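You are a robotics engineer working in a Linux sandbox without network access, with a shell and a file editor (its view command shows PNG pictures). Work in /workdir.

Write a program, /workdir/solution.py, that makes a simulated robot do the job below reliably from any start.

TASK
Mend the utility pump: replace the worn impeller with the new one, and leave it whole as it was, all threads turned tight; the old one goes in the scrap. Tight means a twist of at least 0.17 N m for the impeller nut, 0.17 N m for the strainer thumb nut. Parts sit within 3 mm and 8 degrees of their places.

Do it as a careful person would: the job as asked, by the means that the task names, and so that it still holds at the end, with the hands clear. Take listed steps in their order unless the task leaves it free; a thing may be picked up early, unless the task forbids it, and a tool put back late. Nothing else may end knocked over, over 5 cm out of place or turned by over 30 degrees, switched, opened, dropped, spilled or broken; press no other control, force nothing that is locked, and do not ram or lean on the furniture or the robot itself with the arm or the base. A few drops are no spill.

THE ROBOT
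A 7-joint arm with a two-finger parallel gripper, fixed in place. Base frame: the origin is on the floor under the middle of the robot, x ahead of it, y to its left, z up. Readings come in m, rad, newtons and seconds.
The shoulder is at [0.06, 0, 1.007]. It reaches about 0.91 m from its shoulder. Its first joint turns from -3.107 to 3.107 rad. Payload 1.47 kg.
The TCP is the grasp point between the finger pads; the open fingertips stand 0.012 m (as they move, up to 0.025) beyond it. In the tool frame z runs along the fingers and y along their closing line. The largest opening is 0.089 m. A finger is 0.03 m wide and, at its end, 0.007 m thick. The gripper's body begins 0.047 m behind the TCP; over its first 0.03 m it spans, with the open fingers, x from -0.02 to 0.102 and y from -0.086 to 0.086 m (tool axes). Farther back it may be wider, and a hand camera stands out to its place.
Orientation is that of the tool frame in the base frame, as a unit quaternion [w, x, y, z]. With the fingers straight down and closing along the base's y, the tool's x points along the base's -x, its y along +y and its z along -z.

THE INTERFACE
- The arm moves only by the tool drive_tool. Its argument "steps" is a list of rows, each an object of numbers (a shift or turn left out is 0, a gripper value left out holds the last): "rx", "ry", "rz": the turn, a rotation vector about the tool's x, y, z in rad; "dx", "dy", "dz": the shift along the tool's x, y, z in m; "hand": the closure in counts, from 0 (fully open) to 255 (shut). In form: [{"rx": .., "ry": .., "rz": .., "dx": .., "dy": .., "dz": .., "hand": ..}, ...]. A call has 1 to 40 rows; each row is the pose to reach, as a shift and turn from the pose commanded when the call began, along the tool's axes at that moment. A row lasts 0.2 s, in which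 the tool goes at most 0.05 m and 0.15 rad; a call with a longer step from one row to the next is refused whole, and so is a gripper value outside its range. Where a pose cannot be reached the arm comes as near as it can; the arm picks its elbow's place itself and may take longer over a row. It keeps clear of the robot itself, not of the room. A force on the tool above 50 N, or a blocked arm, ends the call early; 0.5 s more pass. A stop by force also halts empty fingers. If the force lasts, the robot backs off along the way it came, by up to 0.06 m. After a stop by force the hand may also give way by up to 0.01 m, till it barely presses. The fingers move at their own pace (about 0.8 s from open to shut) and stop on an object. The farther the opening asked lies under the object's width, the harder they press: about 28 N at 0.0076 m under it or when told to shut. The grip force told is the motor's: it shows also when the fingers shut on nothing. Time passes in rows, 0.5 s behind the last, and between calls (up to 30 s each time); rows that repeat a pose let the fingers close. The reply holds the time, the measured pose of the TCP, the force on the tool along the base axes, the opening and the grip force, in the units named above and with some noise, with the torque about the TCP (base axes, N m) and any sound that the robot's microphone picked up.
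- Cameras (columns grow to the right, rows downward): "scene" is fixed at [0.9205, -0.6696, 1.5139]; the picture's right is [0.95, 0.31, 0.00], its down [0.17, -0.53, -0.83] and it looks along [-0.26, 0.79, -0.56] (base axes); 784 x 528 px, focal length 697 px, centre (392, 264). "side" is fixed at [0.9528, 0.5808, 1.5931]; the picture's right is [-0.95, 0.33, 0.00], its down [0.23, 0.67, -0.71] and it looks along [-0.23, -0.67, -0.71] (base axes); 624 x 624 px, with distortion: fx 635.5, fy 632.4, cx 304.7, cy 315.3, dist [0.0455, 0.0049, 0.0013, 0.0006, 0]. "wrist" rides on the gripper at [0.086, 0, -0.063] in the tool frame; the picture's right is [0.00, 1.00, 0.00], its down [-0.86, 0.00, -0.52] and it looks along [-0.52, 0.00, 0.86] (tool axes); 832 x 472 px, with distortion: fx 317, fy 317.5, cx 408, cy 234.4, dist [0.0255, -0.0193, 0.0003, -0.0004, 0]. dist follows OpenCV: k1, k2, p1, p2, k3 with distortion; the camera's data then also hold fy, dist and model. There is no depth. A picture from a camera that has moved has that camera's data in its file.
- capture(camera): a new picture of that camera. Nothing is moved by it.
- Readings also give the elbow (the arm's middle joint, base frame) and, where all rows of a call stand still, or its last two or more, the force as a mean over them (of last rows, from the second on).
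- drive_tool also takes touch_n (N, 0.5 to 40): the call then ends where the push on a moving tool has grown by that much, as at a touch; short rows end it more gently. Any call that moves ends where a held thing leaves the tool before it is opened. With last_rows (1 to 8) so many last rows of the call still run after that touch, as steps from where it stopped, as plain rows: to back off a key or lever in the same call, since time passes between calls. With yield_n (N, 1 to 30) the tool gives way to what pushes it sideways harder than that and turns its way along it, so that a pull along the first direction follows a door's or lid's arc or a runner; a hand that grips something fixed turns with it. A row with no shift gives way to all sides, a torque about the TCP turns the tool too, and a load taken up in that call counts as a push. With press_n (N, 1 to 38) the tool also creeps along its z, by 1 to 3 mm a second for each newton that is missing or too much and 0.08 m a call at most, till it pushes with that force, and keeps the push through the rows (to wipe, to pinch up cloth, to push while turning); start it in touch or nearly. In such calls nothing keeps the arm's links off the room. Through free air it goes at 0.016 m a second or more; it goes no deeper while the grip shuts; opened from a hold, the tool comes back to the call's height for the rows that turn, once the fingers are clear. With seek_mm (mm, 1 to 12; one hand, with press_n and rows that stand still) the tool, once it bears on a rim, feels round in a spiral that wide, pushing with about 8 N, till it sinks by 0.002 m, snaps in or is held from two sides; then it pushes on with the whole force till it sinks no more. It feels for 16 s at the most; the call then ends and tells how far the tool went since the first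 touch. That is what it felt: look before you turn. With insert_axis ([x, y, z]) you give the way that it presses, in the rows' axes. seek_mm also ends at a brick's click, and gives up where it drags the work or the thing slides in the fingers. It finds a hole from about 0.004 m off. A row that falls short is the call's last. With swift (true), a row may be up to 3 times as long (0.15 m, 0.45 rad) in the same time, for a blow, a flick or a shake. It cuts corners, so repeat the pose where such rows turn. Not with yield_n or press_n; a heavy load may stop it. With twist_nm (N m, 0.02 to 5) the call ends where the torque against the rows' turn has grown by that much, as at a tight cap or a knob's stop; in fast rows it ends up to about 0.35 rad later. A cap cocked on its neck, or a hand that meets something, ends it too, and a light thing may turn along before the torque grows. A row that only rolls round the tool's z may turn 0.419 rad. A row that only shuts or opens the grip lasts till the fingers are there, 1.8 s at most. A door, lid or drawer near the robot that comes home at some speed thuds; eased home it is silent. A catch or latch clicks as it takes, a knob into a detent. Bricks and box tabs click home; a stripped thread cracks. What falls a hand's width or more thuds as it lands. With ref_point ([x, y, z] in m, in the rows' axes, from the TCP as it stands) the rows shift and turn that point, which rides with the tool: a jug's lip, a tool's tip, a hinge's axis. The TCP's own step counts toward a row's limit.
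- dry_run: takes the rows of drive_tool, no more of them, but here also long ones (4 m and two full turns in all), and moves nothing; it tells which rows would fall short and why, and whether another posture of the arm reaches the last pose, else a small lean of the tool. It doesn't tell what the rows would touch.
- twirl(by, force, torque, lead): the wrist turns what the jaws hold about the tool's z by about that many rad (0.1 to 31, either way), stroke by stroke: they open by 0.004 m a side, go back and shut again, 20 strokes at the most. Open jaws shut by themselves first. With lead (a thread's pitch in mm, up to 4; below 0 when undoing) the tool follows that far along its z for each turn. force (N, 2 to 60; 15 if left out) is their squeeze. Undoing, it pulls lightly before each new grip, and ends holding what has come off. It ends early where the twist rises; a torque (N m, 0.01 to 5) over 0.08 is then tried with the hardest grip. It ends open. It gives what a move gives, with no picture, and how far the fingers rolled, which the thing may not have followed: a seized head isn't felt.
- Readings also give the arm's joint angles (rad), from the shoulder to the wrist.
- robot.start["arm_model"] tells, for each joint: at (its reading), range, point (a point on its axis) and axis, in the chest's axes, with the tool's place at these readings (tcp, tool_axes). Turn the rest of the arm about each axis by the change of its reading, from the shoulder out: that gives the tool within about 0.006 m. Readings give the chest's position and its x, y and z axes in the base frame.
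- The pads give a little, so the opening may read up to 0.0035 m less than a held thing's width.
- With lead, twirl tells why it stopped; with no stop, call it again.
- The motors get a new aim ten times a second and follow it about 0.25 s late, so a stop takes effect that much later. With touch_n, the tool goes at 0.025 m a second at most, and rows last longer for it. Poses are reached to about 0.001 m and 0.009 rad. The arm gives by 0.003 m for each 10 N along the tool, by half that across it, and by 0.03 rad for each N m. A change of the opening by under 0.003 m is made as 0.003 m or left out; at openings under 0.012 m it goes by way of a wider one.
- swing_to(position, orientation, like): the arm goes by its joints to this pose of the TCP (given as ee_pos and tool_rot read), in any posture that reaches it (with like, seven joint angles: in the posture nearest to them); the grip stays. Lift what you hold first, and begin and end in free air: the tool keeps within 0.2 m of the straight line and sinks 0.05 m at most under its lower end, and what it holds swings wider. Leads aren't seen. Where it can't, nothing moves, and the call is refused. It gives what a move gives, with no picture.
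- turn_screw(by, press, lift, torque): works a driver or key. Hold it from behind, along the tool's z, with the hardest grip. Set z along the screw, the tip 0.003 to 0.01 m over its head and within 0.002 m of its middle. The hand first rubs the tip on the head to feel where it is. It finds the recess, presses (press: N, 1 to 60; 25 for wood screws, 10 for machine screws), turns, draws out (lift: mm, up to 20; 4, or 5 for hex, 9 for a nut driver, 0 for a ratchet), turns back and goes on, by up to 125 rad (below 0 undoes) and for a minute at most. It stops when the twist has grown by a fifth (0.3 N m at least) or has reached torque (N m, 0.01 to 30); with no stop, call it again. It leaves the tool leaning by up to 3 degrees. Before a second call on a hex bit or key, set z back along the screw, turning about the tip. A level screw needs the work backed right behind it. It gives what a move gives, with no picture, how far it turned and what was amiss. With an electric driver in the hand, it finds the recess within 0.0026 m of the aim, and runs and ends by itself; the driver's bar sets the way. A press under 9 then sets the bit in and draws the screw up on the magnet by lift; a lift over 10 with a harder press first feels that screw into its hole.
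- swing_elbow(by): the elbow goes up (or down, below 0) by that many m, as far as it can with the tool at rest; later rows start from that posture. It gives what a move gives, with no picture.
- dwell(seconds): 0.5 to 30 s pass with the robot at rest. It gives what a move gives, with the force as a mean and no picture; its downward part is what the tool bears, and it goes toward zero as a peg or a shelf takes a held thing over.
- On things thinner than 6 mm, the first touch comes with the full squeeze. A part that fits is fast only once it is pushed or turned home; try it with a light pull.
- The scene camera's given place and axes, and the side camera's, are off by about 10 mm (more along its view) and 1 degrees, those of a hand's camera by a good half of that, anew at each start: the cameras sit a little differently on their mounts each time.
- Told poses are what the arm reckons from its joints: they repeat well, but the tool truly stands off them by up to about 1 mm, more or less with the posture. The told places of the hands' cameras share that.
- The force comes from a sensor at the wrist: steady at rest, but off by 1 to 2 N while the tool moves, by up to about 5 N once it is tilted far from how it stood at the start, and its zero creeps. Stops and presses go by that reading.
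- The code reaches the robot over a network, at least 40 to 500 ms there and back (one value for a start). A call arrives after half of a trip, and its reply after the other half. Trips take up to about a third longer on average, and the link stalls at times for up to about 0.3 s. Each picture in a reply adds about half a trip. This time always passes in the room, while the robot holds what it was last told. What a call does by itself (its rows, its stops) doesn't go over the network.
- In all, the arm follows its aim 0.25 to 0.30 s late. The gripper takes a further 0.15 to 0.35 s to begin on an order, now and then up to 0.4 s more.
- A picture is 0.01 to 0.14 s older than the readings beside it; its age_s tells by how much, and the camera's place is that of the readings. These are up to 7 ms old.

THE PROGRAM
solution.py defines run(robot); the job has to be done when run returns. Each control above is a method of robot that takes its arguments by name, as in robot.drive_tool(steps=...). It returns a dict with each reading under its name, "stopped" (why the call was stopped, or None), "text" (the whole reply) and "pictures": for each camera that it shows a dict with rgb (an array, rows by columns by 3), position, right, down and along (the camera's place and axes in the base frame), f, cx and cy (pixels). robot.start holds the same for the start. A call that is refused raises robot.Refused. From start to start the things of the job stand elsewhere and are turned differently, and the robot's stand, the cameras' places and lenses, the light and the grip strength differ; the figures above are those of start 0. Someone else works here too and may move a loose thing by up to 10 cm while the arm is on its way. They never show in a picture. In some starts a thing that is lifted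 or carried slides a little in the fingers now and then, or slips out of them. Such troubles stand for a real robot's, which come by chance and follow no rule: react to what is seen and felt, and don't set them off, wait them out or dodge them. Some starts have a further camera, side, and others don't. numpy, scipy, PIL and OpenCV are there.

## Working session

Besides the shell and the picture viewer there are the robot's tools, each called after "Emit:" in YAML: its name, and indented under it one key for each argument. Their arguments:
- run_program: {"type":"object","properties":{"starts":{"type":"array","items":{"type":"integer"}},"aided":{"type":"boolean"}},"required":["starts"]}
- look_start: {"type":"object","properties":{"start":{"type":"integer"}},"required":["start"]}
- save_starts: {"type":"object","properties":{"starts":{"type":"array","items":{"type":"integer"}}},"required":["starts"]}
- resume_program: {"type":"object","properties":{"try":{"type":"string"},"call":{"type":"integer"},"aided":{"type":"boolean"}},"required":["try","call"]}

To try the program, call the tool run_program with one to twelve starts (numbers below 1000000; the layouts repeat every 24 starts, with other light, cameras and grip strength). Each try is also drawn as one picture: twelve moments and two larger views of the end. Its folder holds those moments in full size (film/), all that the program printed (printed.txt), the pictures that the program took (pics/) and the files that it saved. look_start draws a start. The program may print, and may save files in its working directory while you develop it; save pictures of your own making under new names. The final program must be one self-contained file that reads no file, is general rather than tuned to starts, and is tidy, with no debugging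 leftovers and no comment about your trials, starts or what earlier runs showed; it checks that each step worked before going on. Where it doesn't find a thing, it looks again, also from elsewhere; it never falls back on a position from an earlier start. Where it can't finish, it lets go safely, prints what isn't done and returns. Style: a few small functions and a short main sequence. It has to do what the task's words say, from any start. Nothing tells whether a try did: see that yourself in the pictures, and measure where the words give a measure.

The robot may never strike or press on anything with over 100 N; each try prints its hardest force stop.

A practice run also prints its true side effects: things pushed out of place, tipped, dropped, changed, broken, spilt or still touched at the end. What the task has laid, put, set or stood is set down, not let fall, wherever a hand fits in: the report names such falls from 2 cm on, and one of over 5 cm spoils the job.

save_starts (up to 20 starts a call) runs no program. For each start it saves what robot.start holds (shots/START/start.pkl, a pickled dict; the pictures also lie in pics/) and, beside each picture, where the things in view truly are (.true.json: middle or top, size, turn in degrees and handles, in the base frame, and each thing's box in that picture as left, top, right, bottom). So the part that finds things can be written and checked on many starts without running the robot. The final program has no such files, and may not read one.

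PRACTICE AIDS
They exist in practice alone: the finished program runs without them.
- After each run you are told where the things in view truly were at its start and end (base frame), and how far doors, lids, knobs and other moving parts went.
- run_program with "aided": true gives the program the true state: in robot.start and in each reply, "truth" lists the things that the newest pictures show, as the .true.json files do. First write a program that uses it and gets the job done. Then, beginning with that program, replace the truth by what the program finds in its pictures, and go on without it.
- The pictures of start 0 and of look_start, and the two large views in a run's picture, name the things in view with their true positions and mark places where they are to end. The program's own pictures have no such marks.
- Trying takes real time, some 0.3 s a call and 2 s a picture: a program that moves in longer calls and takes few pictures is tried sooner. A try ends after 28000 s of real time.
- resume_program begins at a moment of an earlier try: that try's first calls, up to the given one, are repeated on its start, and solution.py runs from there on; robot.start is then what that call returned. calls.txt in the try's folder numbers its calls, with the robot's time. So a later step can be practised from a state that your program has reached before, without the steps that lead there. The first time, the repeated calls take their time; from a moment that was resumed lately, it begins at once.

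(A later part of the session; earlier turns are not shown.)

```bash
cd /workdir && ls -la dev runs | head -80 && sed -n 1,420p dev/main.py
```

```text
dev:
total 252
drwxr-xr-x 2 agent agent  4096 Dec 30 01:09 .
drwxr-xr-x 7 agent agent  4096 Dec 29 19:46 ..
-rw-r--r-- 1 agent agent   402 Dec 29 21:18 anom.py
-rw-r--r-- 1 agent agent  1446 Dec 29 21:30 cal2.py
-rw-r--r-- 1 agent agent  8868 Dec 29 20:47 collect.py
-rw-r--r-- 1 agent agent   564 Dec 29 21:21 dbg.py
-rw-r--r-- 1 agent agent   934 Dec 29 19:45 e1.py
-rw-r--r-- 1 agent agent   686 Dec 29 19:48 e2.py
-rw-r--r-- 1 agent agent  1178 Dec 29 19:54 e3.py
-rw-r--r-- 1 agent agent  1279 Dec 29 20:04 e4.py
-rw-r--r-- 1 agent agent  1244 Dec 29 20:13 e5.py
-rw-r--r-- 1 agent agent  1182 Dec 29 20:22 e6.py
-rw-r--r-- 1 agent agent  1845 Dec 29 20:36 e7.py
-rw-r--r-- 1 agent agent  1684 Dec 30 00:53 exp1.py
-rw-r--r-- 1 agent agent  1999 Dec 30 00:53 exp_base.py
-rw-r--r-- 1 agent agent  1883 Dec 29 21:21 geo.py
-rw-r--r-- 1 agent agent  3860 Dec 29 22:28 hook.py
-rwxr-xr-x 1 agent agent   456 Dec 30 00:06 lg.sh
-rw-r--r-- 1 agent agent  2769 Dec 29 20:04 lib0.py
-rw-r--r-- 1 agent agent 54594 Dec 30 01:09 main.py
-rw-r--r-- 1 agent agent 40845 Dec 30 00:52 main_v1.py
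-rw-r--r-- 1 agent agent   487 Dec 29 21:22 mounts.pkl
-rw-r--r-- 1 agent agent   487 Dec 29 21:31 mounts2.pkl
-rw-r--r-- 1 agent agent  1144 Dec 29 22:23 rp.py
-rw-r--r-- 1 agent agent  1123 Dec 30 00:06 slides.py
-rw-r--r-- 1 agent agent   720 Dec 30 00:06 slips.py
-rw-r--r-- 1 agent agent  2775 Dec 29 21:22 t_cal.py
-rw-r--r-- 1 agent agent  2802 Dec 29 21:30 t_col.py
-rw-r--r-- 1 agent agent  3128 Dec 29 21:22 t_dim.py
-rw-r--r-- 1 agent agent  2641 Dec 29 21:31 t_dim2.py
-rw-r--r-- 1 agent agent  1700 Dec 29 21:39 t_find.py
-rw-r--r-- 1 agent agent   567 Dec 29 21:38 t_guess.py
-rw-r--r-- 1 agent agent  1095 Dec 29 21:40 t_hand.py
-rw-r--r-- 1 agent agent  1934 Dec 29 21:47 t_plan.py
-rw-r--r-- 1 agent agent  1329 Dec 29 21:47 t_pump.py
-rw-r--r-- 1 agent agent  1300 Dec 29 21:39 tl.py
-rw-r--r-- 1 agent agent  9246 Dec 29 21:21 v_core.py

runs:
total 112
drwxr-xr-x 28 agent agent 4096 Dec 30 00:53 .
drwxr-xr-x  7 agent agent 4096 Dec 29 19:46 ..
drwxr-xr-x  4 agent agent 4096 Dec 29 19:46 003_start0
drwxr-xr-x  4 agent agent 4096 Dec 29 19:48 004_start23
drwxr-xr-x  4 agent agent 4096 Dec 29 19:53 005_start23
drwxr-xr-x  4 agent agent 4096 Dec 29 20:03 006_start23
drwxr-xr-x  4 agent agent 4096 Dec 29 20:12 007_start23
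drwxr-xr-x  4 agent agent 4096 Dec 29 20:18 008_start23
drwxr-xr-x  4 agent agent 4096 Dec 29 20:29 009_start23
drwxr-xr-x  4 agent agent 4096 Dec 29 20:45 010_start23
drwxr-xr-x  4 agent agent 4096 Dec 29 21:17 011_start16
drwxr-xr-x  4 agent agent 4096 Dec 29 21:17 011_start2
drwxr-xr-x  4 agent agent 4096 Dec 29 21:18 011_start5
drwxr-xr-x  4 agent agent 4096 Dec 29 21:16 011_start7
drwxr-xr-x  4 agent agent 4096 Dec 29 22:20 012_start1
drwxr-xr-x  4 agent agent 4096 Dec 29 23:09 013_start24
drwxr-xr-x  4 agent agent 4096 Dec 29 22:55 013_start27
drwxr-xr-x  4 agent agent 4096 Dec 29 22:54 013_start28
drwxr-xr-x  4 agent agent 4096 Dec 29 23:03 013_start29
drwxr-xr-x  4 agent agent 4096 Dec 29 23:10 013_start30
drwxr-xr-x  4 agent agent 4096 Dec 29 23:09 013_start31
drwxr-xr-x  4 agent agent 4096 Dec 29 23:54 013_start34
drwxr-xr-x  4 agent agent 4096 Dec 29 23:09 013_start37
drwxr-xr-x  4 agent agent 4096 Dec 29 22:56 013_start38
drwxr-xr-x  4 agent agent 4096 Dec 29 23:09 013_start39
drwxr-xr-x  4 agent agent 4096 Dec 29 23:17 013_start41
drwxr-xr-x  4 agent agent 4096 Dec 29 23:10 013_start45
drwxr-xr-x  4 agent agent 4096 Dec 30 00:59 014_start24
"""Mends the utility pump: strips it, scraps the worn impeller, fits the new one and builds it up again.

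Parts are found by fitting their edges to pictures from the wrist camera, which is first calibrated on the pump.
A pose is x, y, z, yaw and a lean about the base's x and y. A part's origin is the middle of its underside.
The hand's pose has its origin at the TCP, its x toward the camera and its z back along the fingers.
The pump's own frame has x to the right along its two studs, y away from the robot and z up from the bench.
"""
from collections import namedtuple
from contextlib import suppress
from dataclasses import dataclass, field
from itertools import product

import cv2
import numpy as np
from scipy.optimize import least_squares
from scipy.spatial.transform import Rotation

UP = np.array([0.0, 0.0, 1.0])
QUARTER = np.pi / 2
SHOULDER = np.array([0.06, 0.0, 1.007])
WIDE_OPEN = 0.089
FINGER_HALF_WIDTH, FINGER_LENGTH = 0.015, 0.025
WRIST_RANGE = 2.9
HAND_TILTS = np.radians(np.linspace(-35, 60, 11))   # about the closing line, camera upward; more meets the bench
TOUCH_GIVE = 0.0005         # how far a touch presses on before it stops
USUAL_BENCH_HEIGHT = 0.74   # only aims the first looks; the true height is felt
BENCH_CORNER = np.array([-0.31, -0.27])     # its front left corner in the pump's frame
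PUMP_HEIGHT = 0.181
LOOK_HEIGHT = 0.23
STUD_OFFSET = 0.056
THREAD_LENGTH, THREAD_PITCH = 0.006, 0.001
TIGHT = 0.25                # N m, with a margin over the 0.17 asked for
TRAY_SIZE = np.array([0.122, 0.132])
TRAY_HEIGHT, TRAY_FLOOR = 0.022, 0.004
MAP_REACH, MAP_CELL = 0.5, 0.0025
EDGE_FLOOR = 0.015          # colour gradients weaker than this are grain
FAIR_FIT, GOOD_FIT = 0.4, 0.5   # agreement needed where a part is expected, and elsewhere
ATTEMPTS = 16
VIEWPOINTS = ((0, 0, 0), (0, 0.08, 1.3), (0, 0.08, -1.3), (-0.13, 0.08, 0), (0.13, 0.08, 0), (0, 0.04, 2.6))


class Unfinished(Exception):
    """The job cannot go on."""


class Slipped(Exception):
    """The part is no longer between the fingers."""


# ---------------------------------------------------------------- geometry

def wrap(angle, period=2 * np.pi):
    return (angle + period / 2) % period - period / 2


def heading(angle):
    return np.stack([np.cos(angle), np.sin(angle), 0 * angle], -1)


def around(count):
    return np.linspace(0, 2 * np.pi, count, endpoint=False)


def at_height(point, z):
    return np.array([point[0], point[1], z])


def apart(a, b):
    """The level distance between points."""
    return np.linalg.norm(a[..., :2] - b[..., :2], axis=-1)


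def azimuth(point, centre=SHOULDER):
    return np.arctan2(point[1] - centre[1], point[0] - centre[0])


def make_pose(position, yaw=0.0, lean=(0, 0)):
    return np.array([*position[:3], yaw, *lean[:2]], float)


def turn_of(pose):
    return cv2.Rodrigues(np.array([pose[4], pose[5], 0.0]))[0] @ cv2.Rodrigues(pose[3] * UP)[0]


def tilt_of(pose):
    return np.hypot(pose[4], pose[5])


def on_pose(pose, points):
    return np.asarray(points) @ turn_of(pose).T + pose[:3]


def in_pose(pose, points):
    return (points - pose[:3]) @ turn_of(pose)


def floor_plan(centre, reach, cell):
    """A level square grid of points around the centre."""
    steps = cell * np.arange(-round(reach / cell), round(reach / cell) + 1)
    x, y = np.meshgrid(steps, steps)
    return np.stack([x, y, 0 * x], -1) + centre[:3]


def peaks(grid, votes, count, spacing):
    votes = votes.copy()
    for _ in range(count):
        if np.isfinite(votes.max()):
            best = grid[np.unravel_index(votes.argmax(), votes.shape)]
            yield best
            votes[apart(grid, best) < spacing] = -np.inf


def fingertip(width):
    """How far the fingertips stand beyond the TCP at this opening."""
    return np.interp(width, [0.022, 0.035, 0.05, 0.07, 0.089], [FINGER_LENGTH, 0.0245, 0.0226, 0.0187, 0.012])


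def hand_points(width):
    """Points all over the hand at this opening, from boxes that are mirrored across its middle."""
    pad = width / 2
    boxes = [((-0.015, pad, -0.024), (0.015, pad + 0.007, 0.005)),              # fingertip
             ((-0.015, pad, 0.005), (0.015, pad + 0.018, 0.03)),                # knuckle
             ((-0.008, pad, 0.03), (0.008, 0.056 + 0.35 * width, 0.06)),        # link
             ((-0.026, 0, 0.047), (0.026, 0.052, 0.12)),                        # body
             ((-0.04, 0, 0.12), (0.04, 0.04, 0.26)),                            # wrist
             ((-0.06, 0, 0.075), (-0.03, 0.018, 0.115)),                        # box on its back
             ((0.075, 0, 0.05), (0.111, 0.016, 0.095))]                         # camera
    half = np.vstack([list(product(*np.linspace(low, high, 3).T)) for low, high in boxes])
    return np.vstack([half, half * [1, -1, 1]])


# ---------------------------------------------------------------- the parts
# An edge sample is a point, a tangent, the normal of the wall that must face the camera (if any), and the range
# of the line of sight's z from which it shows.

FROM_ABOVE, FROM_BELOW = (0, 1), (-1, 0)


def ring(radius, z, x=0.0, wall=0, seen=FROM_ABOVE):
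    out = heading(around(int(np.clip(4000 * radius, 24, 90))))
    return np.hstack([radius * out + [x, 0, z], np.cross(UP, out), wall * out, np.tile(seen, (len(out), 1))])


def drum(radius, low, high):
    """The rims of a round body from either end, and the lines along it that make its outline from the side."""
    lines = [[*radius * out + z * UP, *UP, *out, -0.75, 0.75]
             for out in heading(around(36)) for z in np.linspace(low, high, 9)[1:-1]]
    return [ring(radius, high), ring(radius, low, wall=1), np.array(lines),
            ring(radius, low, seen=FROM_BELOW), ring(radius, high, wall=1, seen=FROM_BELOW)]


def nut(radius):
    """A round nut with a hole, that stands on a narrow boss."""
    return [*drum(radius, 0.0036, 0.014), ring(0.0033, 0.014, seen=(0.2, 1)), ring(0.0033, 0, seen=(-1, -0.2)),
            ring(0.007, 0, seen=FROM_BELOW), ring(0.007, 0, wall=1, seen=(0, 0.35))]


def ridge(corners, half_width, z, count, yaw=0.0):
    """Edge samples on both sides of a raised strip that runs through the corners."""
    turn = turn_of(make_pose(UP, yaw))[:, :2]
    rows = []
    for start, end in zip(corners, corners[1:]):
        along = turn @ np.subtract(end, start) / np.hypot(*np.subtract(end, start))
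        for point, side in product(np.linspace(start, end, count + 2)[1:-1] @ turn.T, (-half_width, half_width)):
            rows.append([*point + z * UP + side * np.cross(UP, along), *along, 0, 0, 0, *FROM_ABOVE])
    return np.array(rows)


def at_studs(radius, z):
    return np.vstack([ring(radius, z, x) for x in (-STUD_OFFSET, STUD_OFFSET)])


def leans(tilts):
    """Each of these tilts, toward all sides."""
    return [tilt * side[:2] for tilt in tilts for side in heading(around(1 + round(13 * abs(np.sin(tilt)) ** 0.5)))]


@dataclass(eq=False)
class Kind:
    rings: list             # edges that look the same at every yaw
    marks: list = ()        # edges that tell the yaw
    period: float = 0.0     # the turn after which the marks repeat
    hold: float = 0.0       # the TCP's height over the underside when it is gripped
    width: float = 0.0      # what the opening reads then
    squeeze: float = 0.02   # how far under that width the fingers are sent
    rests: tuple = (0,)     # the tilts at which it lies on a flat top
    slants: tuple = ()      # and those at which it may lean on something
    threaded: bool = False

    def __post_init__(self):
        self.rings, self.edges = np.vstack(self.rings), np.vstack([*self.rings, *self.marks])
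        radii, heights = np.hypot(*self.edges[:, :2].T), self.edges[:, 2]
        self.radius, self.height = radii.max(), heights.max()
        self.solids = [(0, 0, 0, 0, radii[heights >= z].max(), z) for z in np.unique(heights)]
        self.opening, self.shut = self.width + 0.018, max(self.width - self.squeeze, 0)

    def centre(self, pose):
        return on_pose(pose, self.height / 2 * UP)

    def half_height(self, tilt):
        return self.radius * abs(np.sin(tilt)) + self.height / 2 * abs(np.cos(tilt))

    def foot(self, pose):
        """The point under its centre, as low as its lowest edge."""
        return self.centre(pose) - self.half_height(tilt_of(pose)) * UP

    def resting(self, foot, yaw, lean=(0, 0)):
        return make_pose(foot[:3] - self.foot(make_pose(0 * UP, yaw, lean)), yaw, lean)


HANDLE = ridge([(0, -0.026), (0, 0.026)], 0.0069, 0.047, 12)
VANES = [ridge([(0.0065, 0.013), (0.0087, 0.0225), (0.0029, 0.034)], 0.0016, 0.014, 5, yaw) for yaw in around(6)]
BORE = [ring(0.0218, 0.022), ring(0.0218, 0.002, seen=FROM_BELOW), ring(0.0218, 0.002, wall=-1, seen=(0.5, 1))]
AS_A_NUT = dict(hold=0.026, rests=(0, QUARTER, np.pi), slants=(0.6, 2.5), threaded=True)

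THUMB_NUT = Kind(nut(0.0115), width=0.0221, **AS_A_NUT)
IMPELLER_NUT = Kind(nut(0.0107), width=0.0203, **AS_A_NUT)
STRAINER = Kind([ring(0.07, 0.031)], [at_studs(0.0036, 0.031), HANDLE], np.pi,
                hold=0.058, width=0.0141, slants=(0.12, 0.25))
SLEEVE = Kind([*drum(0.0292, 0, 0.024), *BORE],
              hold=0.026, width=0.0568, squeeze=0.005, rests=(0, QUARTER), slants=(0.3, 0.6))
PLATE = Kind([ring(0.07, 0.004), ring(0.0207, 0.022), ring(0.0158, 0.022)], [at_studs(0.0036, 0.004)], np.pi,
             hold=0.03, width=0.0387, slants=(0.12, 0.25))
IMPELLER = Kind([ring(0.036, 0.0037), ring(0.0109, 0.026), ring(0.0034, 0.026)], VANES, np.pi / 3,
                hold=0.0415, width=0.021, slants=(0.25, 0.5, 0.8))
WHOLE_PUMP = Kind([ring(0.07, 0.165)], [at_studs(0.0119, 0.179), at_studs(0.0033, 0.179)], np.pi)

# What covers the impeller, from the outside in, with each part's seat in the pump's frame.
COVERS = [("left thumb nut", THUMB_NUT, (-STUD_OFFSET, 0, 0.165)),
          ("right thumb nut", THUMB_NUT, (STUD_OFFSET, 0, 0.165)),
          ("strainer foot", STRAINER, (0, 0, 0.134)),
          ("filter sleeve", SLEEVE, (0, 0, 0.134)),
          ("suction plate", PLATE, (0, 0, 0.13)),
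          ("impeller nut", IMPELLER_NUT, (0, 0, 0.14))]
IMPELLER_SEAT = (0, 0, 0.114)
FLANGE_SPOT = (0, -0.056, 0.13)

# Solids are rounded boxes (x, y, half length, half width, radius, top); a later one replaces what it covers.
PUMP_SOLIDS = [(0.3, 0.2, 0.33, 0.1, 0, 0.27),                                      # the chart behind it
               (0, 0, 0.085, 0.085, 0, 0.01),                                       # the cradle's board
               (0, 0, 0.078, 0.019, 0, 0.04), (0, 0, 0.019, 0.078, 0, 0.04),        # and its blocks
               (0.03, 0.08, 0, 0.02, 0.019, 0.14),                                  # the outlet
               (0, 0, 0, 0, 0.07, 0.13), (0, 0, 0, 0, 0.042, 0.114),                # the housing and its hollow
               (0, 0, 0, 0, 0.003, 0.148),                                          # the shaft
               (-STUD_OFFSET, 0, 0, 0, 0.003, 0.174), (STUD_OFFSET, 0, 0, 0, 0.003, 0.174)]
TRAY_SOLIDS = [(0, 0, *TRAY_SIZE / 2, 0, TRAY_HEIGHT), (0, 0, *TRAY_SIZE / 2 - 0.005, 0, TRAY_FLOOR)]


@dataclass(eq=False)
class Part:
    name: str
    kind: Kind
    seat: np.ndarray
    pose: np.ndarray            # where it was last seen, or left
    spot: np.ndarray = None     # the place on the bench that is kept free for it

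    @property
    def seated(self):
        return apart(self.pose, self.seat) < 0.003 and abs(self.pose[2] - self.seat[2]) < 0.01 > tilt_of(self.pose) / 10


# ---------------------------------------------------------------- pictures

def camera_axes(picture):
    return np.array([picture[axis] for axis in ("right", "down", "along")], float).T


def sample(image, pixels):
    pixels = np.asarray(pixels, np.float32)
    return cv2.remap(image, pixels[..., 0], pixels[..., 1], cv2.INTER_LINEAR)


def edge_tensor(tones):
    """Per pixel: the double-angle direction of the colour gradient, and its energy."""
    red, green, blue = cv2.split(tones)
    channels = cv2.merge([(red + 2 * green + blue) / 4, 1.5 * (red - green), 1.5 * (blue - green)])
    gx, gy = (cv2.Sobel(channels, -1, *order, scale=1 / 8) for order in ((1, 0), (0, 1)))
    xx, yy, xy = ((a * b).sum(2) for a, b in ((gx, gx), (gy, gy), (gx, gy)))
    return cv2.merge([xx - yy, 2 * xy, xx + yy])


class View:
    """A picture with its camera; mount corrects the camera's told place and axes."""

    def __init__(self, picture, mount=np.zeros(6), hand=None):
        self.picture, self.hand = picture, hand
        self.tones = cv2.GaussianBlur(np.log(picture["rgb"].astype(np.float32) + 10), (0, 0), 1.0)
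        self.edges = edge_tensor(self.tones)
        self.set_mount(mount)

    def set_mount(self, mount):
        told = camera_axes(self.picture)
        self.eye = self.picture["position"] + told @ mount[:3]
        self.axes = told @ Rotation.from_rotvec(mount[3:]).as_matrix()

    def project(self, points):
        x, y, depth = np.moveaxis((points - self.eye) @ self.axes, -1, 0)
        x, y = (np.clip(value / np.maximum(depth, 1e-3), -1.6, 1.6) for value in (x, y))
        k1, k2, p1, p2, k3 = self.picture.get("dist", np.zeros(5))
        r2 = x * x + y * y
        gain = 1 + r2 * (k1 + r2 * (k2 + r2 * k3))
        x, y = x * gain + 2 * p1 * x * y + p2 * (r2 + 2 * x * x), y * gain + 2 * p2 * x * y + p1 * (r2 + 2 * y * y)
        f = self.picture["f"]
        return np.stack([f * x + self.picture["cx"], self.picture.get("fy", f) * y + self.picture["cy"]], -1)

    def shows(self, points):
        """Which points lie in the picture and not behind a finger."""
        pixels = self.project(points)
        shown = ((pixels > 4) & (pixels < np.array(self.tones.shape[1::-1]) - 5)).all(-1)
        if self.hand:
            pose, width = self.hand
            eye, ray = in_pose(pose, self.eye), (points - self.eye) @ turn_of(pose)
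            for x in (0.016, 0.0, -0.016):
                share = np.clip((x - eye[0]) / np.minimum(ray[..., 0], -1e-6), 0, 1)
                px, py, pz = np.moveaxis(eye + share[..., None] * ray, -1, 0)
                behind, aside = fingertip(width) + 0.002 + pz, np.abs(py) - width / 2
                shown &= ~((abs(px) < 0.017) & (behind > 0) & (aside > -0.001) & (aside < 0.009 + 0.4 * behind))
        return shown

    def colour(self, name, points):
        """Which points of a grid show in this colour. Wood and greys differ only in warmth, paints also in tint."""
        red, green, blue = cv2.split(sample(self.tones, self.project(points)))
        warmth = 0.55 * (red - green) - 0.83 * (blue - green)
        tint = 0.83 * (red - green) + 0.55 * (blue - green)
        tests = {"red": tint > 0.25,
                 "teal": (tint < -0.08) & (abs(warmth) < 0.3),
                 "black": (green < np.median(self.tones[..., 1])) & (abs(warmth) < 0.35) & (abs(tint) < 0.12),
                 "wood": (warmth > 0.15) & (warmth < 0.85) & (abs(tint) < 0.15)}
        return (tests[name] & self.shows(points)).astype(np.float32)


# ---------------------------------------------------------------- fitting edges

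def facing(view, edges, pose):
    """The edge samples that are turned to the camera at this pose: their points, pixels and normals in the picture."""
    sight = in_pose(pose, view.eye) - edges[:, :3]
    sight /= np.linalg.norm(sight, axis=1, keepdims=True)
    walls = (edges[:, 6:9] * sight).sum(1)
    keep = np.where(edges[:, 5] == 1, abs(walls) < 0.085, walls >= 0.15 * edges[:, 6:9].any(1))
    edges = edges[keep & (edges[:, 9] < sight[:, 2]) & (sight[:, 2] <= edges[:, 10])]
    pixels = view.project(on_pose(pose, edges[:, :3]))
    tangents = view.project(on_pose(pose, edges[:, :3] + 1e-4 * edges[:, 3:6])) - pixels
    return edges[:, :3], pixels, tangents[:, ::-1] * [1, -1] / (np.linalg.norm(tangents, axis=1, keepdims=True) + 1e-9)


def alignment(view, pixels, normals):
    """The edge energy at these pixels, and how much of it lies along the normals (below 0: across them)."""
    cos2, sin2, energy = cv2.split(sample(view.edges, pixels))
    nx, ny = normals[..., 0], normals[..., 1]
    return energy, cos2 * (nx * nx - ny * ny) + sin2 * 2 * nx * ny


def match(view, edges, pose, span):
    """For each sample that shows, the nearest clear edge within span pixels: points, pixels, normals and weights."""
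    points, pixels, normals = facing(view, edges, pose)
    if not len(points):
        return points, pixels, normals, np.zeros(0)
    offsets = np.arange(-span - 0.5, span + 0.6, 0.5)
    energy, aligned = alignment(view, pixels[:, None] + offsets[:, None] * normals[:, None], normals[:, None])
    clarity = np.maximum(aligned / (energy + EDGE_FLOOR ** 2), 0)[:, 1:-1]
    size = np.sqrt(np.maximum(energy + aligned, 0))
    before, here, after = size[:, :-2], size[:, 1:-1], size[:, 2:]
    merit = ((here > before) & (here >= after)) * np.sqrt(here) * clarity * np.exp(-(offsets[1:-1] / span) ** 2)
    best = np.arange(len(points)), merit.argmax(1)
    shift = offsets[1:-1][best[1]] + 0.25 * (after - before)[best] / np.maximum((2 * here - before - after)[best], 1e-9)
    found = points, pixels + np.clip(shift, -span, span)[:, None] * normals, normals, (merit[best] > 0) * clarity[best]
    shown = view.shows(on_pose(pose, points))
    return [values[shown] for values in found]


def misfit(view, pose, matches):
    points, pixels, normals, weights = matches
    return weights * ((view.project(on_pose(pose, points)) - pixels) * normals).sum(1)


def misfits(views, pose, matches):
    return np.concatenate([misfit(view, pose, found) for view, found in zip(views, matches)])


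def agreement(views, edges, pose):
    """The share of the visible edges that the pictures bear out."""
    matches = [match(view, edges, pose, 2) for view in views]
    weights = np.concatenate([found[3] for found in matches])
    off = misfits(views, pose, matches) / np.maximum(weights, 1e-6)
    turned = sum(len(facing(view, edges, pose)[0]) for view in views)
    return (weights * np.exp(-(off / 1.5) ** 2)).sum() / max(len(weights), 0.45 * turned, 1)


def settle(residuals, start):
    """Robust least squares; the numbers are scaled so that 1 is a likely size for each."""
    return least_squares(lambda x: np.append(residuals(x), x), start, loss="soft_l1", f_scale=0.5, max_nfev=25).x


def refine(views, edges, pose, slack, spans=(4, 3, 2)):
    """Moves the pose onto the pictures' edges; slack is how far each of its numbers may be off."""
    ways = np.diag(slack)[np.flatnonzero(slack)]
    step = np.zeros(len(ways))
    for span in spans:
        matches = [match(view, edges, pose + step @ ways, span) for view in views]
        step = settle(lambda x: misfits(views, pose + x @ ways, matches), step)
    return pose + step @ ways


def votes(view, edges, pose, shifts):
    """How well the picture's edges run along the given ones, with the pose moved by each of the shifts."""
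    points, _, normals = facing(view, edges, pose)
    if not len(points):
        return np.zeros(len(shifts))
    few = slice(None, None, 1 + len(points) // 45)
    energy, aligned = alignment(view, view.project(on_pose(pose, points[few]) + shifts[:, None]), normals[few])
    return (aligned / (energy + (1.5 * EDGE_FLOOR) ** 2)).mean(1)


def fit_kind(views, kind, pose, rise):
    """Centres a part's model on the pictures and turns it to match: the agreement and the pose."""
    slant = 0.1 * (np.sin(tilt_of(pose)) > 0.01)
    pose = refine(views, kind.rings, pose, [0.003, 0.003, rise, 0, slant, slant])
    if kind.period:
        turned = [pose + make_pose(0 * UP, turn) for turn in np.arange(-kind.period / 2, kind.period / 2, 0.025)]
        pose = max(turned, key=lambda pose: agreement(views, kind.edges[len(kind.rings):], pose))
```

```bash
cd /workdir && sed -n 420,800p dev/main.py
```

```text
        pose = max(turned, key=lambda pose: agreement(views, kind.edges[len(kind.rings):], pose))
        pose = refine(views, kind.edges, pose, [0.003, 0.003, rise, 0.03, slant, slant])
    return agreement(views, kind.edges, pose), pose


def find(views, kind, feet, yaw, lies=((0, 0),), rise=0.0, count=4):
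    """The likeliest (agreement, pose) pairs, best first, for such a part with one of these feet and one of these
    leans. Its height may be off by rise."""
    feet, guesses = feet.reshape(-1, 3), []
    tiles = np.rint((feet - feet.mean(0)) / 0.1) @ [1, 100, 0] if len(feet) else []
    for tile, lean in product(np.unique(tiles), lies):
        points = feet[tiles == tile]
        middle = points.mean(0)
        score = sum(votes(view, kind.rings, kind.resting(middle, yaw, lean), points - middle) for view in views)
        guesses.append((score.max(), kind.resting(points[score.argmax()], yaw, lean)))
    fits = [fit_kind(views, kind, pose, rise) for _, pose in sorted(guesses, key=lambda guess: -guess[0])[:count]]
    return sorted(fits, key=lambda fit: -fit[0]) or [(0.0, None)]


def confirm(view, kind, pose):
    """The part's exact pose if it shows about so, and no other way up fits better; else None."""
    feet = floor_plan(kind.foot(pose), 0.008, 0.0008)
    score, seen = find([view], kind, feet, pose[3], [pose[4:]])[0]
    others = [lean for lean in leans(kind.rests) if abs(np.hypot(*lean) - tilt_of(pose)) > 1]
    rival = find([view], kind, feet, pose[3], others)[0][0]
    return seen if score > max(FAIR_FIT, rival - 0.05) and apart(seen, pose) < 0.005 else None


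def find_pump(view, near, reach):
    """The pose of the whole pump, at whatever height it shows, or None."""
    grid = floor_plan(near, reach, 0.0015 + reach / 200)
    feet = np.array([grid + z * UP for z in np.arange(-0.04, 0.041, 0.008)])
    score, pose = find([view], WHOLE_PUMP, feet, near[3], rise=0.01)[0]
    return pose if score > FAIR_FIT else None


def find_held(view, kind, expected):
    """Where the part sits between the fingers; the expected pose if the picture doesn't tell."""
    slack = [0.002, 0.002, 0.001, 0.03 * bool(kind.period), 0.01, 0.01]
    poses = [refine([view], kind.edges, expected + make_pose(slide * UP), slack, (8, 5, 3, 2))
             for slide in np.arange(-0.009, 0.01, 0.003)]
    scores = [agreement([view], kind.edges, pose) - 8 * np.linalg.norm((pose - expected)[:3]) for pose in poses]
    return poses[np.argmax(scores)] if max(scores) > 0.8 * FAIR_FIT else expected


def find_tray(view, near, reach):
    """The pose of the scrap tray, a rectangle that is red just inside its outline and not outside, or None."""
    grid = floor_plan(near[:3] + TRAY_HEIGHT * UP, reach, 0.002)
    red = (2 * view.colour("red", grid) - view.shows(grid)).astype(np.float32)
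    patch, fits = floor_plan(0 * UP, 0.11, 0.002), []
    for yaw in np.arange(0, np.pi, 0.1):
        outside = (abs(in_pose(make_pose(UP, yaw), patch))[..., :2] - TRAY_SIZE / 2).max(-1)
        inner, outer = abs(outside + 0.01) < 0.01, abs(outside - 0.01) < 0.01
        score = cv2.filter2D(red, -1, (inner / inner.sum() - outer / outer.sum()) / 2, borderType=cv2.BORDER_CONSTANT)
        fits.append((score.max(), make_pose(at_height(next(peaks(grid, score, 1, reach)), near[2]), yaw)))
    score, pose = max(fits, key=lambda fit: fit[0])
    return pose if score > 0.6 else None


def pump_guesses(views):
    """Places where the fixed cameras show a black top over a teal body, the likeliest first."""
    grid = floor_plan(at_height(SHOULDER, USUAL_BENCH_HEIGHT), 0.75, 0.01)
    guesses = []
    for view in views:
        front = np.arctan2(view.eye[1] - grid[..., 1], view.eye[0] - grid[..., 0])
        top = [view.colour("black", grid + 0.04 * heading(angle) + 0.165 * UP) for angle in around(9)]
        body = [view.colour("teal", grid + radius * heading(front + angle) + z * UP)
                for radius, z in ((0.069, 0.115), (0.05, 0.075)) for angle in (-1, -0.5, 0, 0.5, 1)]
        score = cv2.GaussianBlur(np.mean(top, 0) * np.mean(body, 0), (0, 0), 1.0)
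        score *= abs(apart(grid, SHOULDER) - 0.52) < 0.25
        guesses += [(score[apart(grid, point) < 0.001].max(), *point) for point in peaks(grid, score, 2, 0.15)]
    return [np.array(point) for score, *point in sorted(guesses, reverse=True) if score > 0.03]


# ---------------------------------------------------------------- the arm

HAND_TO_TOOL = np.diag([1.0, -1.0, -1.0])


def over(point, yaw):
    """The hand upright over a point, or leaning outward by as little as brings the point within the arm's reach.
    The yaw is the nearest that the last joint allows."""
    tilts = np.arange(0, 0.6, 0.01)
    out = apart(point, SHOULDER) - 0.076 * np.cos(tilts) - 0.247 * np.sin(tilts)
    up = point[2] - SHOULDER[2] + 0.247 * np.cos(tilts) - 0.076 * np.sin(tilts)
    tilt = tilts[np.maximum(np.hypot(out, up), 0.638).argmin()]
    yaw = azimuth(point) + np.clip(wrap(yaw - azimuth(point)), -WRIST_RANGE, WRIST_RANGE)
    return make_pose(point, yaw, tilt * heading(azimuth(point) - QUARTER))


def tilted(point, yaw, tilt):
    """The hand at a point, tilted about its closing line."""
    return make_pose(point, azimuth(point) + wrap(yaw - azimuth(point)), tilt * heading(yaw - QUARTER))


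def raised(pose, z):
    """The same hand pose, but at least this high, and leaning if it takes that to get there."""
    point = at_height(pose, max(z, pose[2]))
    return make_pose(point, pose[3], max(pose, over(point, pose[3]), key=tilt_of)[4:])


def path(start, goal, step):
    """Poses from just after the start to the goal, each no farther from the last than a row may go."""
    way = goal - start
    count = int(max(np.linalg.norm(way[:3]) / step, (abs(way[3]) + tilt_of(way)) / 0.13)) + 1
    return np.linspace(start, goal, count + 1)[1:]


class Arm:
    """The robot with its latest readings. The hand's yaw runs on past half a turn, as the last joint does."""

    def __init__(self, robot):
        self.robot, self.mount, self.held = robot, np.zeros(6), None
        self.note(robot.start)
        camera = robot.start["pictures"]["wrist"]
        self.camera_offset = (camera["position"] - self.pose[:3]) @ camera_axes(camera)

    def note(self, reply):
        turn = Rotation.from_quat(np.roll(reply["tool_rot"], -1)).as_matrix() @ HAND_TO_TOOL
        lean = np.arccos(min(turn[2, 2], 1)) * heading(azimuth(turn[:, 2], UP) + QUARTER)
        yaw = azimuth(Rotation.from_rotvec(-lean).apply(turn[:, 0]), UP)
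        by_joints = azimuth(reply["ee_pos"]) - reply["joint angles"][6]
        self.pose = make_pose(reply["ee_pos"], by_joints + wrap(yaw - by_joints), lean)
        self.width = reply["grip_width"]
        if self.held and self.width < self.held.kind.shut + 0.003:
            self.held = None
            raise Slipped
        return reply

    def look(self):
        picture = self.robot.capture(camera="wrist")["pictures"]["wrist"]
        picture = dict(picture, position=self.pose[:3] + camera_axes(picture) @ self.camera_offset)
        return View(picture, self.mount, (self.pose, self.width))

    def swing(self, point):
        """Goes over a point with the elbow up and the camera outward."""
        turn = Rotation.from_matrix(turn_of(over(point, azimuth(point))) @ HAND_TO_TOOL)
        self.note(self.robot.swing_to(position=point.tolist(), orientation=np.roll(turn.as_quat(), 1).tolist(),
                                      like=[float(azimuth(point)), 0.1, 0, 1.5, 0, 1.4, 0]))

    def rows(self, poses):
        turns = Rotation.from_matrix([turn_of(self.pose).T @ turn_of(pose) for pose in poses]).as_rotvec()
        steps = np.hstack([in_pose(self.pose, poses[:, :3]) @ HAND_TO_TOOL, turns @ HAND_TO_TOOL])
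        return [dict(zip(("dx", "dy", "dz", "rx", "ry", "rz"), step.tolist())) for step in steps]

    def can_reach(self, above, goal):
        poses = np.vstack([np.linspace(raised(self.pose, above[2]), above, 7), np.linspace(above, goal, 4)[1:]])
        return "would fall short" not in self.robot.dry_run(steps=self.rows(poses))

    def drive(self, goal, step, **options):
        """Goes along a straight line as far as the arm reaches; returns why it was stopped, if it was."""
        poses = path(self.pose, goal, step)
        for first in range(0, len(poses), 20):
            reply = self.note(self.robot.drive_tool(steps=self.rows(poses[first:first + 20]), **options))
            if reply["stopped"] or "short by" in reply["text"]:
                break
        return reply["stopped"]

    def move(self, goal, step=0.04):
        """Goes to a pose through free air, and once more if that ends beside it."""
        for _ in range(2):
            stopped = self.drive(goal, step)
            if stopped:
                raise Unfinished(f"the arm met something ({stopped})")
            if np.linalg.norm((self.pose - goal)[:3]) < 0.003:
                break

    def feel(self, goal):
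        """Goes slowly toward the pose; tells whether it touched something on the way."""
        return bool(self.drive(goal, 0.04, touch_n=3.5))

    def rise(self, z):
        if self.pose[2] < z - 0.003:
            self.move(raised(self.pose, z), step=0.02)

    def seek(self):
        self.note(self.robot.drive_tool(steps=[{}] * 3, press_n=8, seek_mm=3))

    def set_fingers(self, width):
        self.held = None
        if abs(width - self.width) > 0.003:
            self.note(self.robot.drive_tool(steps=[{"hand": float(np.clip(255 * (1 - width / 0.0905), 0, 255))}]))

    def twirl(self, way, **options):
        """Turns a nut on (1) or off (-1) till the wrist reports a stop; returns that report and the turns made."""
        rolled = 0.0
        for _ in range(4):
            reply = self.note(self.robot.twirl(by=31 * way, lead=1000 * THREAD_PITCH * way, force=30, **options))
            rolled += way * reply["fingers rolled"]
            if reply["stopped"]:
                break
        return reply["stopped"] or "", rolled / (2 * np.pi)


def search(arm, near, height, yaw, spot):
    """Looks at a place from one viewpoint after another till spot finds something in the picture."""
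    arm.rise(height)
    for aside, higher, turn in VIEWPOINTS:
        arm.move(over(at_height(near, height + higher) + aside * heading(azimuth(near) + QUARTER), yaw + turn))
        found = spot(arm.look())
        if found is not None:
            return found
    return None


# ---------------------------------------------------------------- finding the pump

def spot_pump(arm):
    """Finds the pump roughly: a guess from the fixed cameras, borne out by the wrist camera."""
    cameras = [name for name in arm.robot.start["pictures"] if name != "wrist"]
    for _ in range(2):
        views = [View(arm.robot.capture(camera=name)["pictures"][name]) for name in cameras]
        ahead = at_height(SHOULDER + 0.5 * heading(azimuth(arm.pose)), USUAL_BENCH_HEIGHT)
        for guess in pump_guesses(views)[:3] + [ahead]:
            near, height = make_pose(guess, azimuth(guess) - QUARTER), guess[2] + 0.37
            arm.swing(at_height(guess, height))
            pump = search(arm, near, height, azimuth(guess), lambda view: find_pump(view, near, 0.15))
            if pump is not None:
                return pump
    raise Unfinished("the pump is not to be seen")


def circle_pump(arm, pump):
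    """Pictures of the pump from all round, each with the pose that it shows."""
    sightings = []
    for aside, height, turn in ((0, 0.27, -2.2), (0, 0.24, -1.1), (0.07, 0.27, 0), (0, 0.235, 0),
                                (-0.07, 0.27, 0), (0, 0.24, 1.1), (0, 0.27, 2.2)):
        arm.move(over(on_pose(pump, (aside, 0, height)), azimuth(pump) + turn))
        view = arm.look()
        sightings.append((view, find_pump(view, pump, 0.04)))
    return [(view, pose) for view, pose in sightings if pose is not None]


def feel_height(arm, pump):
    """The pump's pose with its height set right, from a touch on the strainer's handle."""
    handle = on_pose(pump, (0, 0, PUMP_HEIGHT + FINGER_LENGTH))
    arm.rise(handle[2] + 0.04)
    arm.move(over(handle + 0.04 * UP, pump[3] + QUARTER))
    arm.set_fingers(0.014)
    arm.set_fingers(0)
    if not arm.feel(over(handle - 0.04 * UP, pump[3] + QUARTER)):
        raise Unfinished("the pump is not felt where it was seen")
    pump = pump + make_pose((arm.pose[2] + TOUCH_GIVE - handle[2]) * UP)
    arm.rise(pump[2] + LOOK_HEIGHT)
    return pump


def calibrate(arm, pump):
    """Solves for the pump's pose and the wrist camera's mount, so that all pictures of the pump agree."""
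    sightings = circle_pump(arm, pump)
    if len(sightings) < 4:
        raise Unfinished("the pump does not show clearly")
    views, poses = zip(*sightings)
    rough = feel_height(arm, np.median(poses, 0))

    def apply(x):
        arm.mount = x[:6] * [0.005, 0.005, 0.015, 0.01, 0.01, 0.01]
        for view in views:
            view.set_mount(arm.mount)
        return rough + make_pose((0.01 * x[6], 0.01 * x[7], 0), 0.05 * x[8])

    x = np.zeros(9)
    for _ in range(5):
        matches = [match(view, WHOLE_PUMP.edges, pose, 2) for view, pose in zip(views, poses)]
        x = settle(lambda x: misfits(views, apply(x), matches), x)
        poses = [apply(x)] * len(views)
    if agreement(views, WHOLE_PUMP.edges, poses[0]) < FAIR_FIT:
        raise Unfinished("the pictures of the pump do not agree")
    return poses[0]


# ---------------------------------------------------------------- the bench

@dataclass
class Bench:
    """What is known of the work place."""
    pump: np.ndarray
    tray: np.ndarray = None
    parts: list = field(default_factory=list)
    views: list = field(default_factory=list)
    clutter: list = field(default_factory=list)     # (pose, solids) of unknown things that were felt
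    blocked: list = field(default_factory=list)     # hand poses that could not be reached for something in the way

    def pose(self, point):
        return make_pose(on_pose(self.pump, point), self.pump[3])

    def inset(self, points):
        """How far points lie inside the bench's near edges."""
        return (in_pose(self.pump, points[..., :3])[..., :2] - BENCH_CORNER).min(-1)


class Relief:
    """A map of how high things stand on the bench, but for one part."""

    def __init__(self, bench, but):
        self.pump, self.grid = bench.pump, on_pose(bench.pump, floor_plan(0 * UP, MAP_REACH, MAP_CELL))
        self.heights, self.grown = self.grid[..., 2].copy(), {}
        parts = [(part.pose, part.kind) for part in bench.parts if part is not but]
        things = [(bench.pump, PUMP_SOLIDS), *[(bench.tray, TRAY_SOLIDS)] * (bench.tray is not None), *bench.clutter]
        for pose, solids in things:
            for top, inside in self.covered(pose, solids):
                self.heights[inside] = top
        for pose, kind in parts:
            for top, inside in self.covered(make_pose(kind.foot(pose)), kind.solids):
                self.heights[inside] = np.maximum(self.heights[inside], top)

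    def covered(self, pose, solids):
        local = in_pose(pose, self.grid)
        for x, y, half_x, half_y, radius, top in solids:
            beyond = np.maximum(abs(local[..., 0] - x) - half_x, 0), np.maximum(abs(local[..., 1] - y) - half_y, 0)
            yield pose[2] + top, np.hypot(*beyond) <= radius

    def at(self, points, margin=0.0):
        """The greatest height within the margin of each point."""
        if margin not in self.grown:
            disc = apart(floor_plan(0 * UP, margin, MAP_CELL), UP) < margin + MAP_CELL / 2
            self.grown[margin] = cv2.dilate(self.heights, disc.astype(np.uint8))
        cells = np.rint((in_pose(self.pump, points)[..., :2] + MAP_REACH) / MAP_CELL).astype(int)
        return self.grown[margin][tuple(np.moveaxis(cells.clip(0, len(self.heights) - 1), -1, 0)[::-1])]

    def crowding(self, points):
        """A cost for coming down with these points of the hand: high where they would hit, low where they pass near."""
        depths = [max((self.at(points, margin) - points[:, 2]).max(), 0) for margin in (0.0025, 0.0075, 0.015)]
        return np.power(np.array(depths) / 0.01, 0.25) @ [4, 0.4, 0.1]


def free_spots(bench, part):
    """The best places for a part: bare bench, in easy reach, with room for the hand. Small parts, which may roll,
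    stay near their seats and far from the bench's edges."""
    radius, relief = part.kind.radius, Relief(bench, part)
    grid, free = relief.grid, relief.heights < bench.pump[2] + 0.002
    for other in bench.parts:
        if other is not part and other.spot is not None:
            free &= apart(grid, other.spot) > other.kind.radius
    gap = MAP_CELL * cv2.distanceTransform(free.astype(np.uint8), cv2.DIST_L2, 5) - radius
    bare = cv2.blur(np.max([view.colour("wood", grid) for view in bench.views], 0), (int(2 * radius / MAP_CELL) + 5,) * 2)
    reach, inset, from_pump = abs(apart(grid, SHOULDER) - 0.48), bench.inset(grid), apart(grid, bench.pump)
    merit = 0.4 * bare + 10 * np.minimum(gap, 0.035) + 8 * np.minimum(from_pump, 0.16) - 2 * np.maximum(reach, 0.13)
    if QUARTER in part.kind.rests:
        merit += 3 * np.minimum(inset, 0.2) - 2 * from_pump - 0.5 * apart(grid, part.seat)
    else:
        merit += 3 * np.minimum(from_pump, 0.25) - 1.5 * from_pump - 0.3 * apart(grid, bench.pose((-0.2, -0.1, 0)))
    allowed = (gap > 0.008) & (reach < 0.2) & (inset > radius + 0.015) & (from_pump > 0.14)
    if not allowed.any():
        raise Unfinished(f"there is no room on the bench for the {part.name}")
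    return [make_pose(spot, bench.pump[3]) for spot in peaks(grid, np.where(allowed, merit, -np.inf), 6, 0.04)]


def route(arm, relief, goal):
    """The hand's pose over the goal, as low as it can get there with the hand and its load clear of everything."""
    points = hand_points(arm.width)
    if arm.held:
        points = np.vstack([points, arm.held.kind.edges[:, :3] * [1, 1, 0] - arm.held.kind.hold * UP])
    swept = np.array([on_pose(pose * [1, 1, 0, 1, 1, 1], points) for pose in path(arm.pose, goal, 0.01)])
    floor = np.maximum(relief.at(swept, 0.015), relief.pump[2] + STRAINER.height)
    return raised(goal, (floor - swept[..., 2]).max() + 0.018)


def travel(arm, relief, goal):
    above = route(arm, relief, goal)
    arm.rise(above[2])
    arm.move(above)


# ---------------------------------------------------------------- finding loose things

def locate_tray(arm, bench):
    near = bench.pose((0.2, -0.03, 0)) if bench.tray is None else bench.tray
    tray = search(arm, near, near[2] + LOOK_HEIGHT + 0.03, azimuth(near), lambda view: find_tray(view, near, 0.35))
    if tray is None:
        raise Unfinished("the scrap tray is not to be seen")
    bench.tray = tray
    return make_pose(tray[:3] + TRAY_FLOOR * UP, bench.pump[3])


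def look_at(arm, relief, place, yaw):
    travel(arm, relief, over(at_height(place, max(relief.pump[2] + LOOK_HEIGHT, place[2] + 0.11)), yaw))
    return arm.look()


def footholds(bench, relief, part, near, reach, cell):
```

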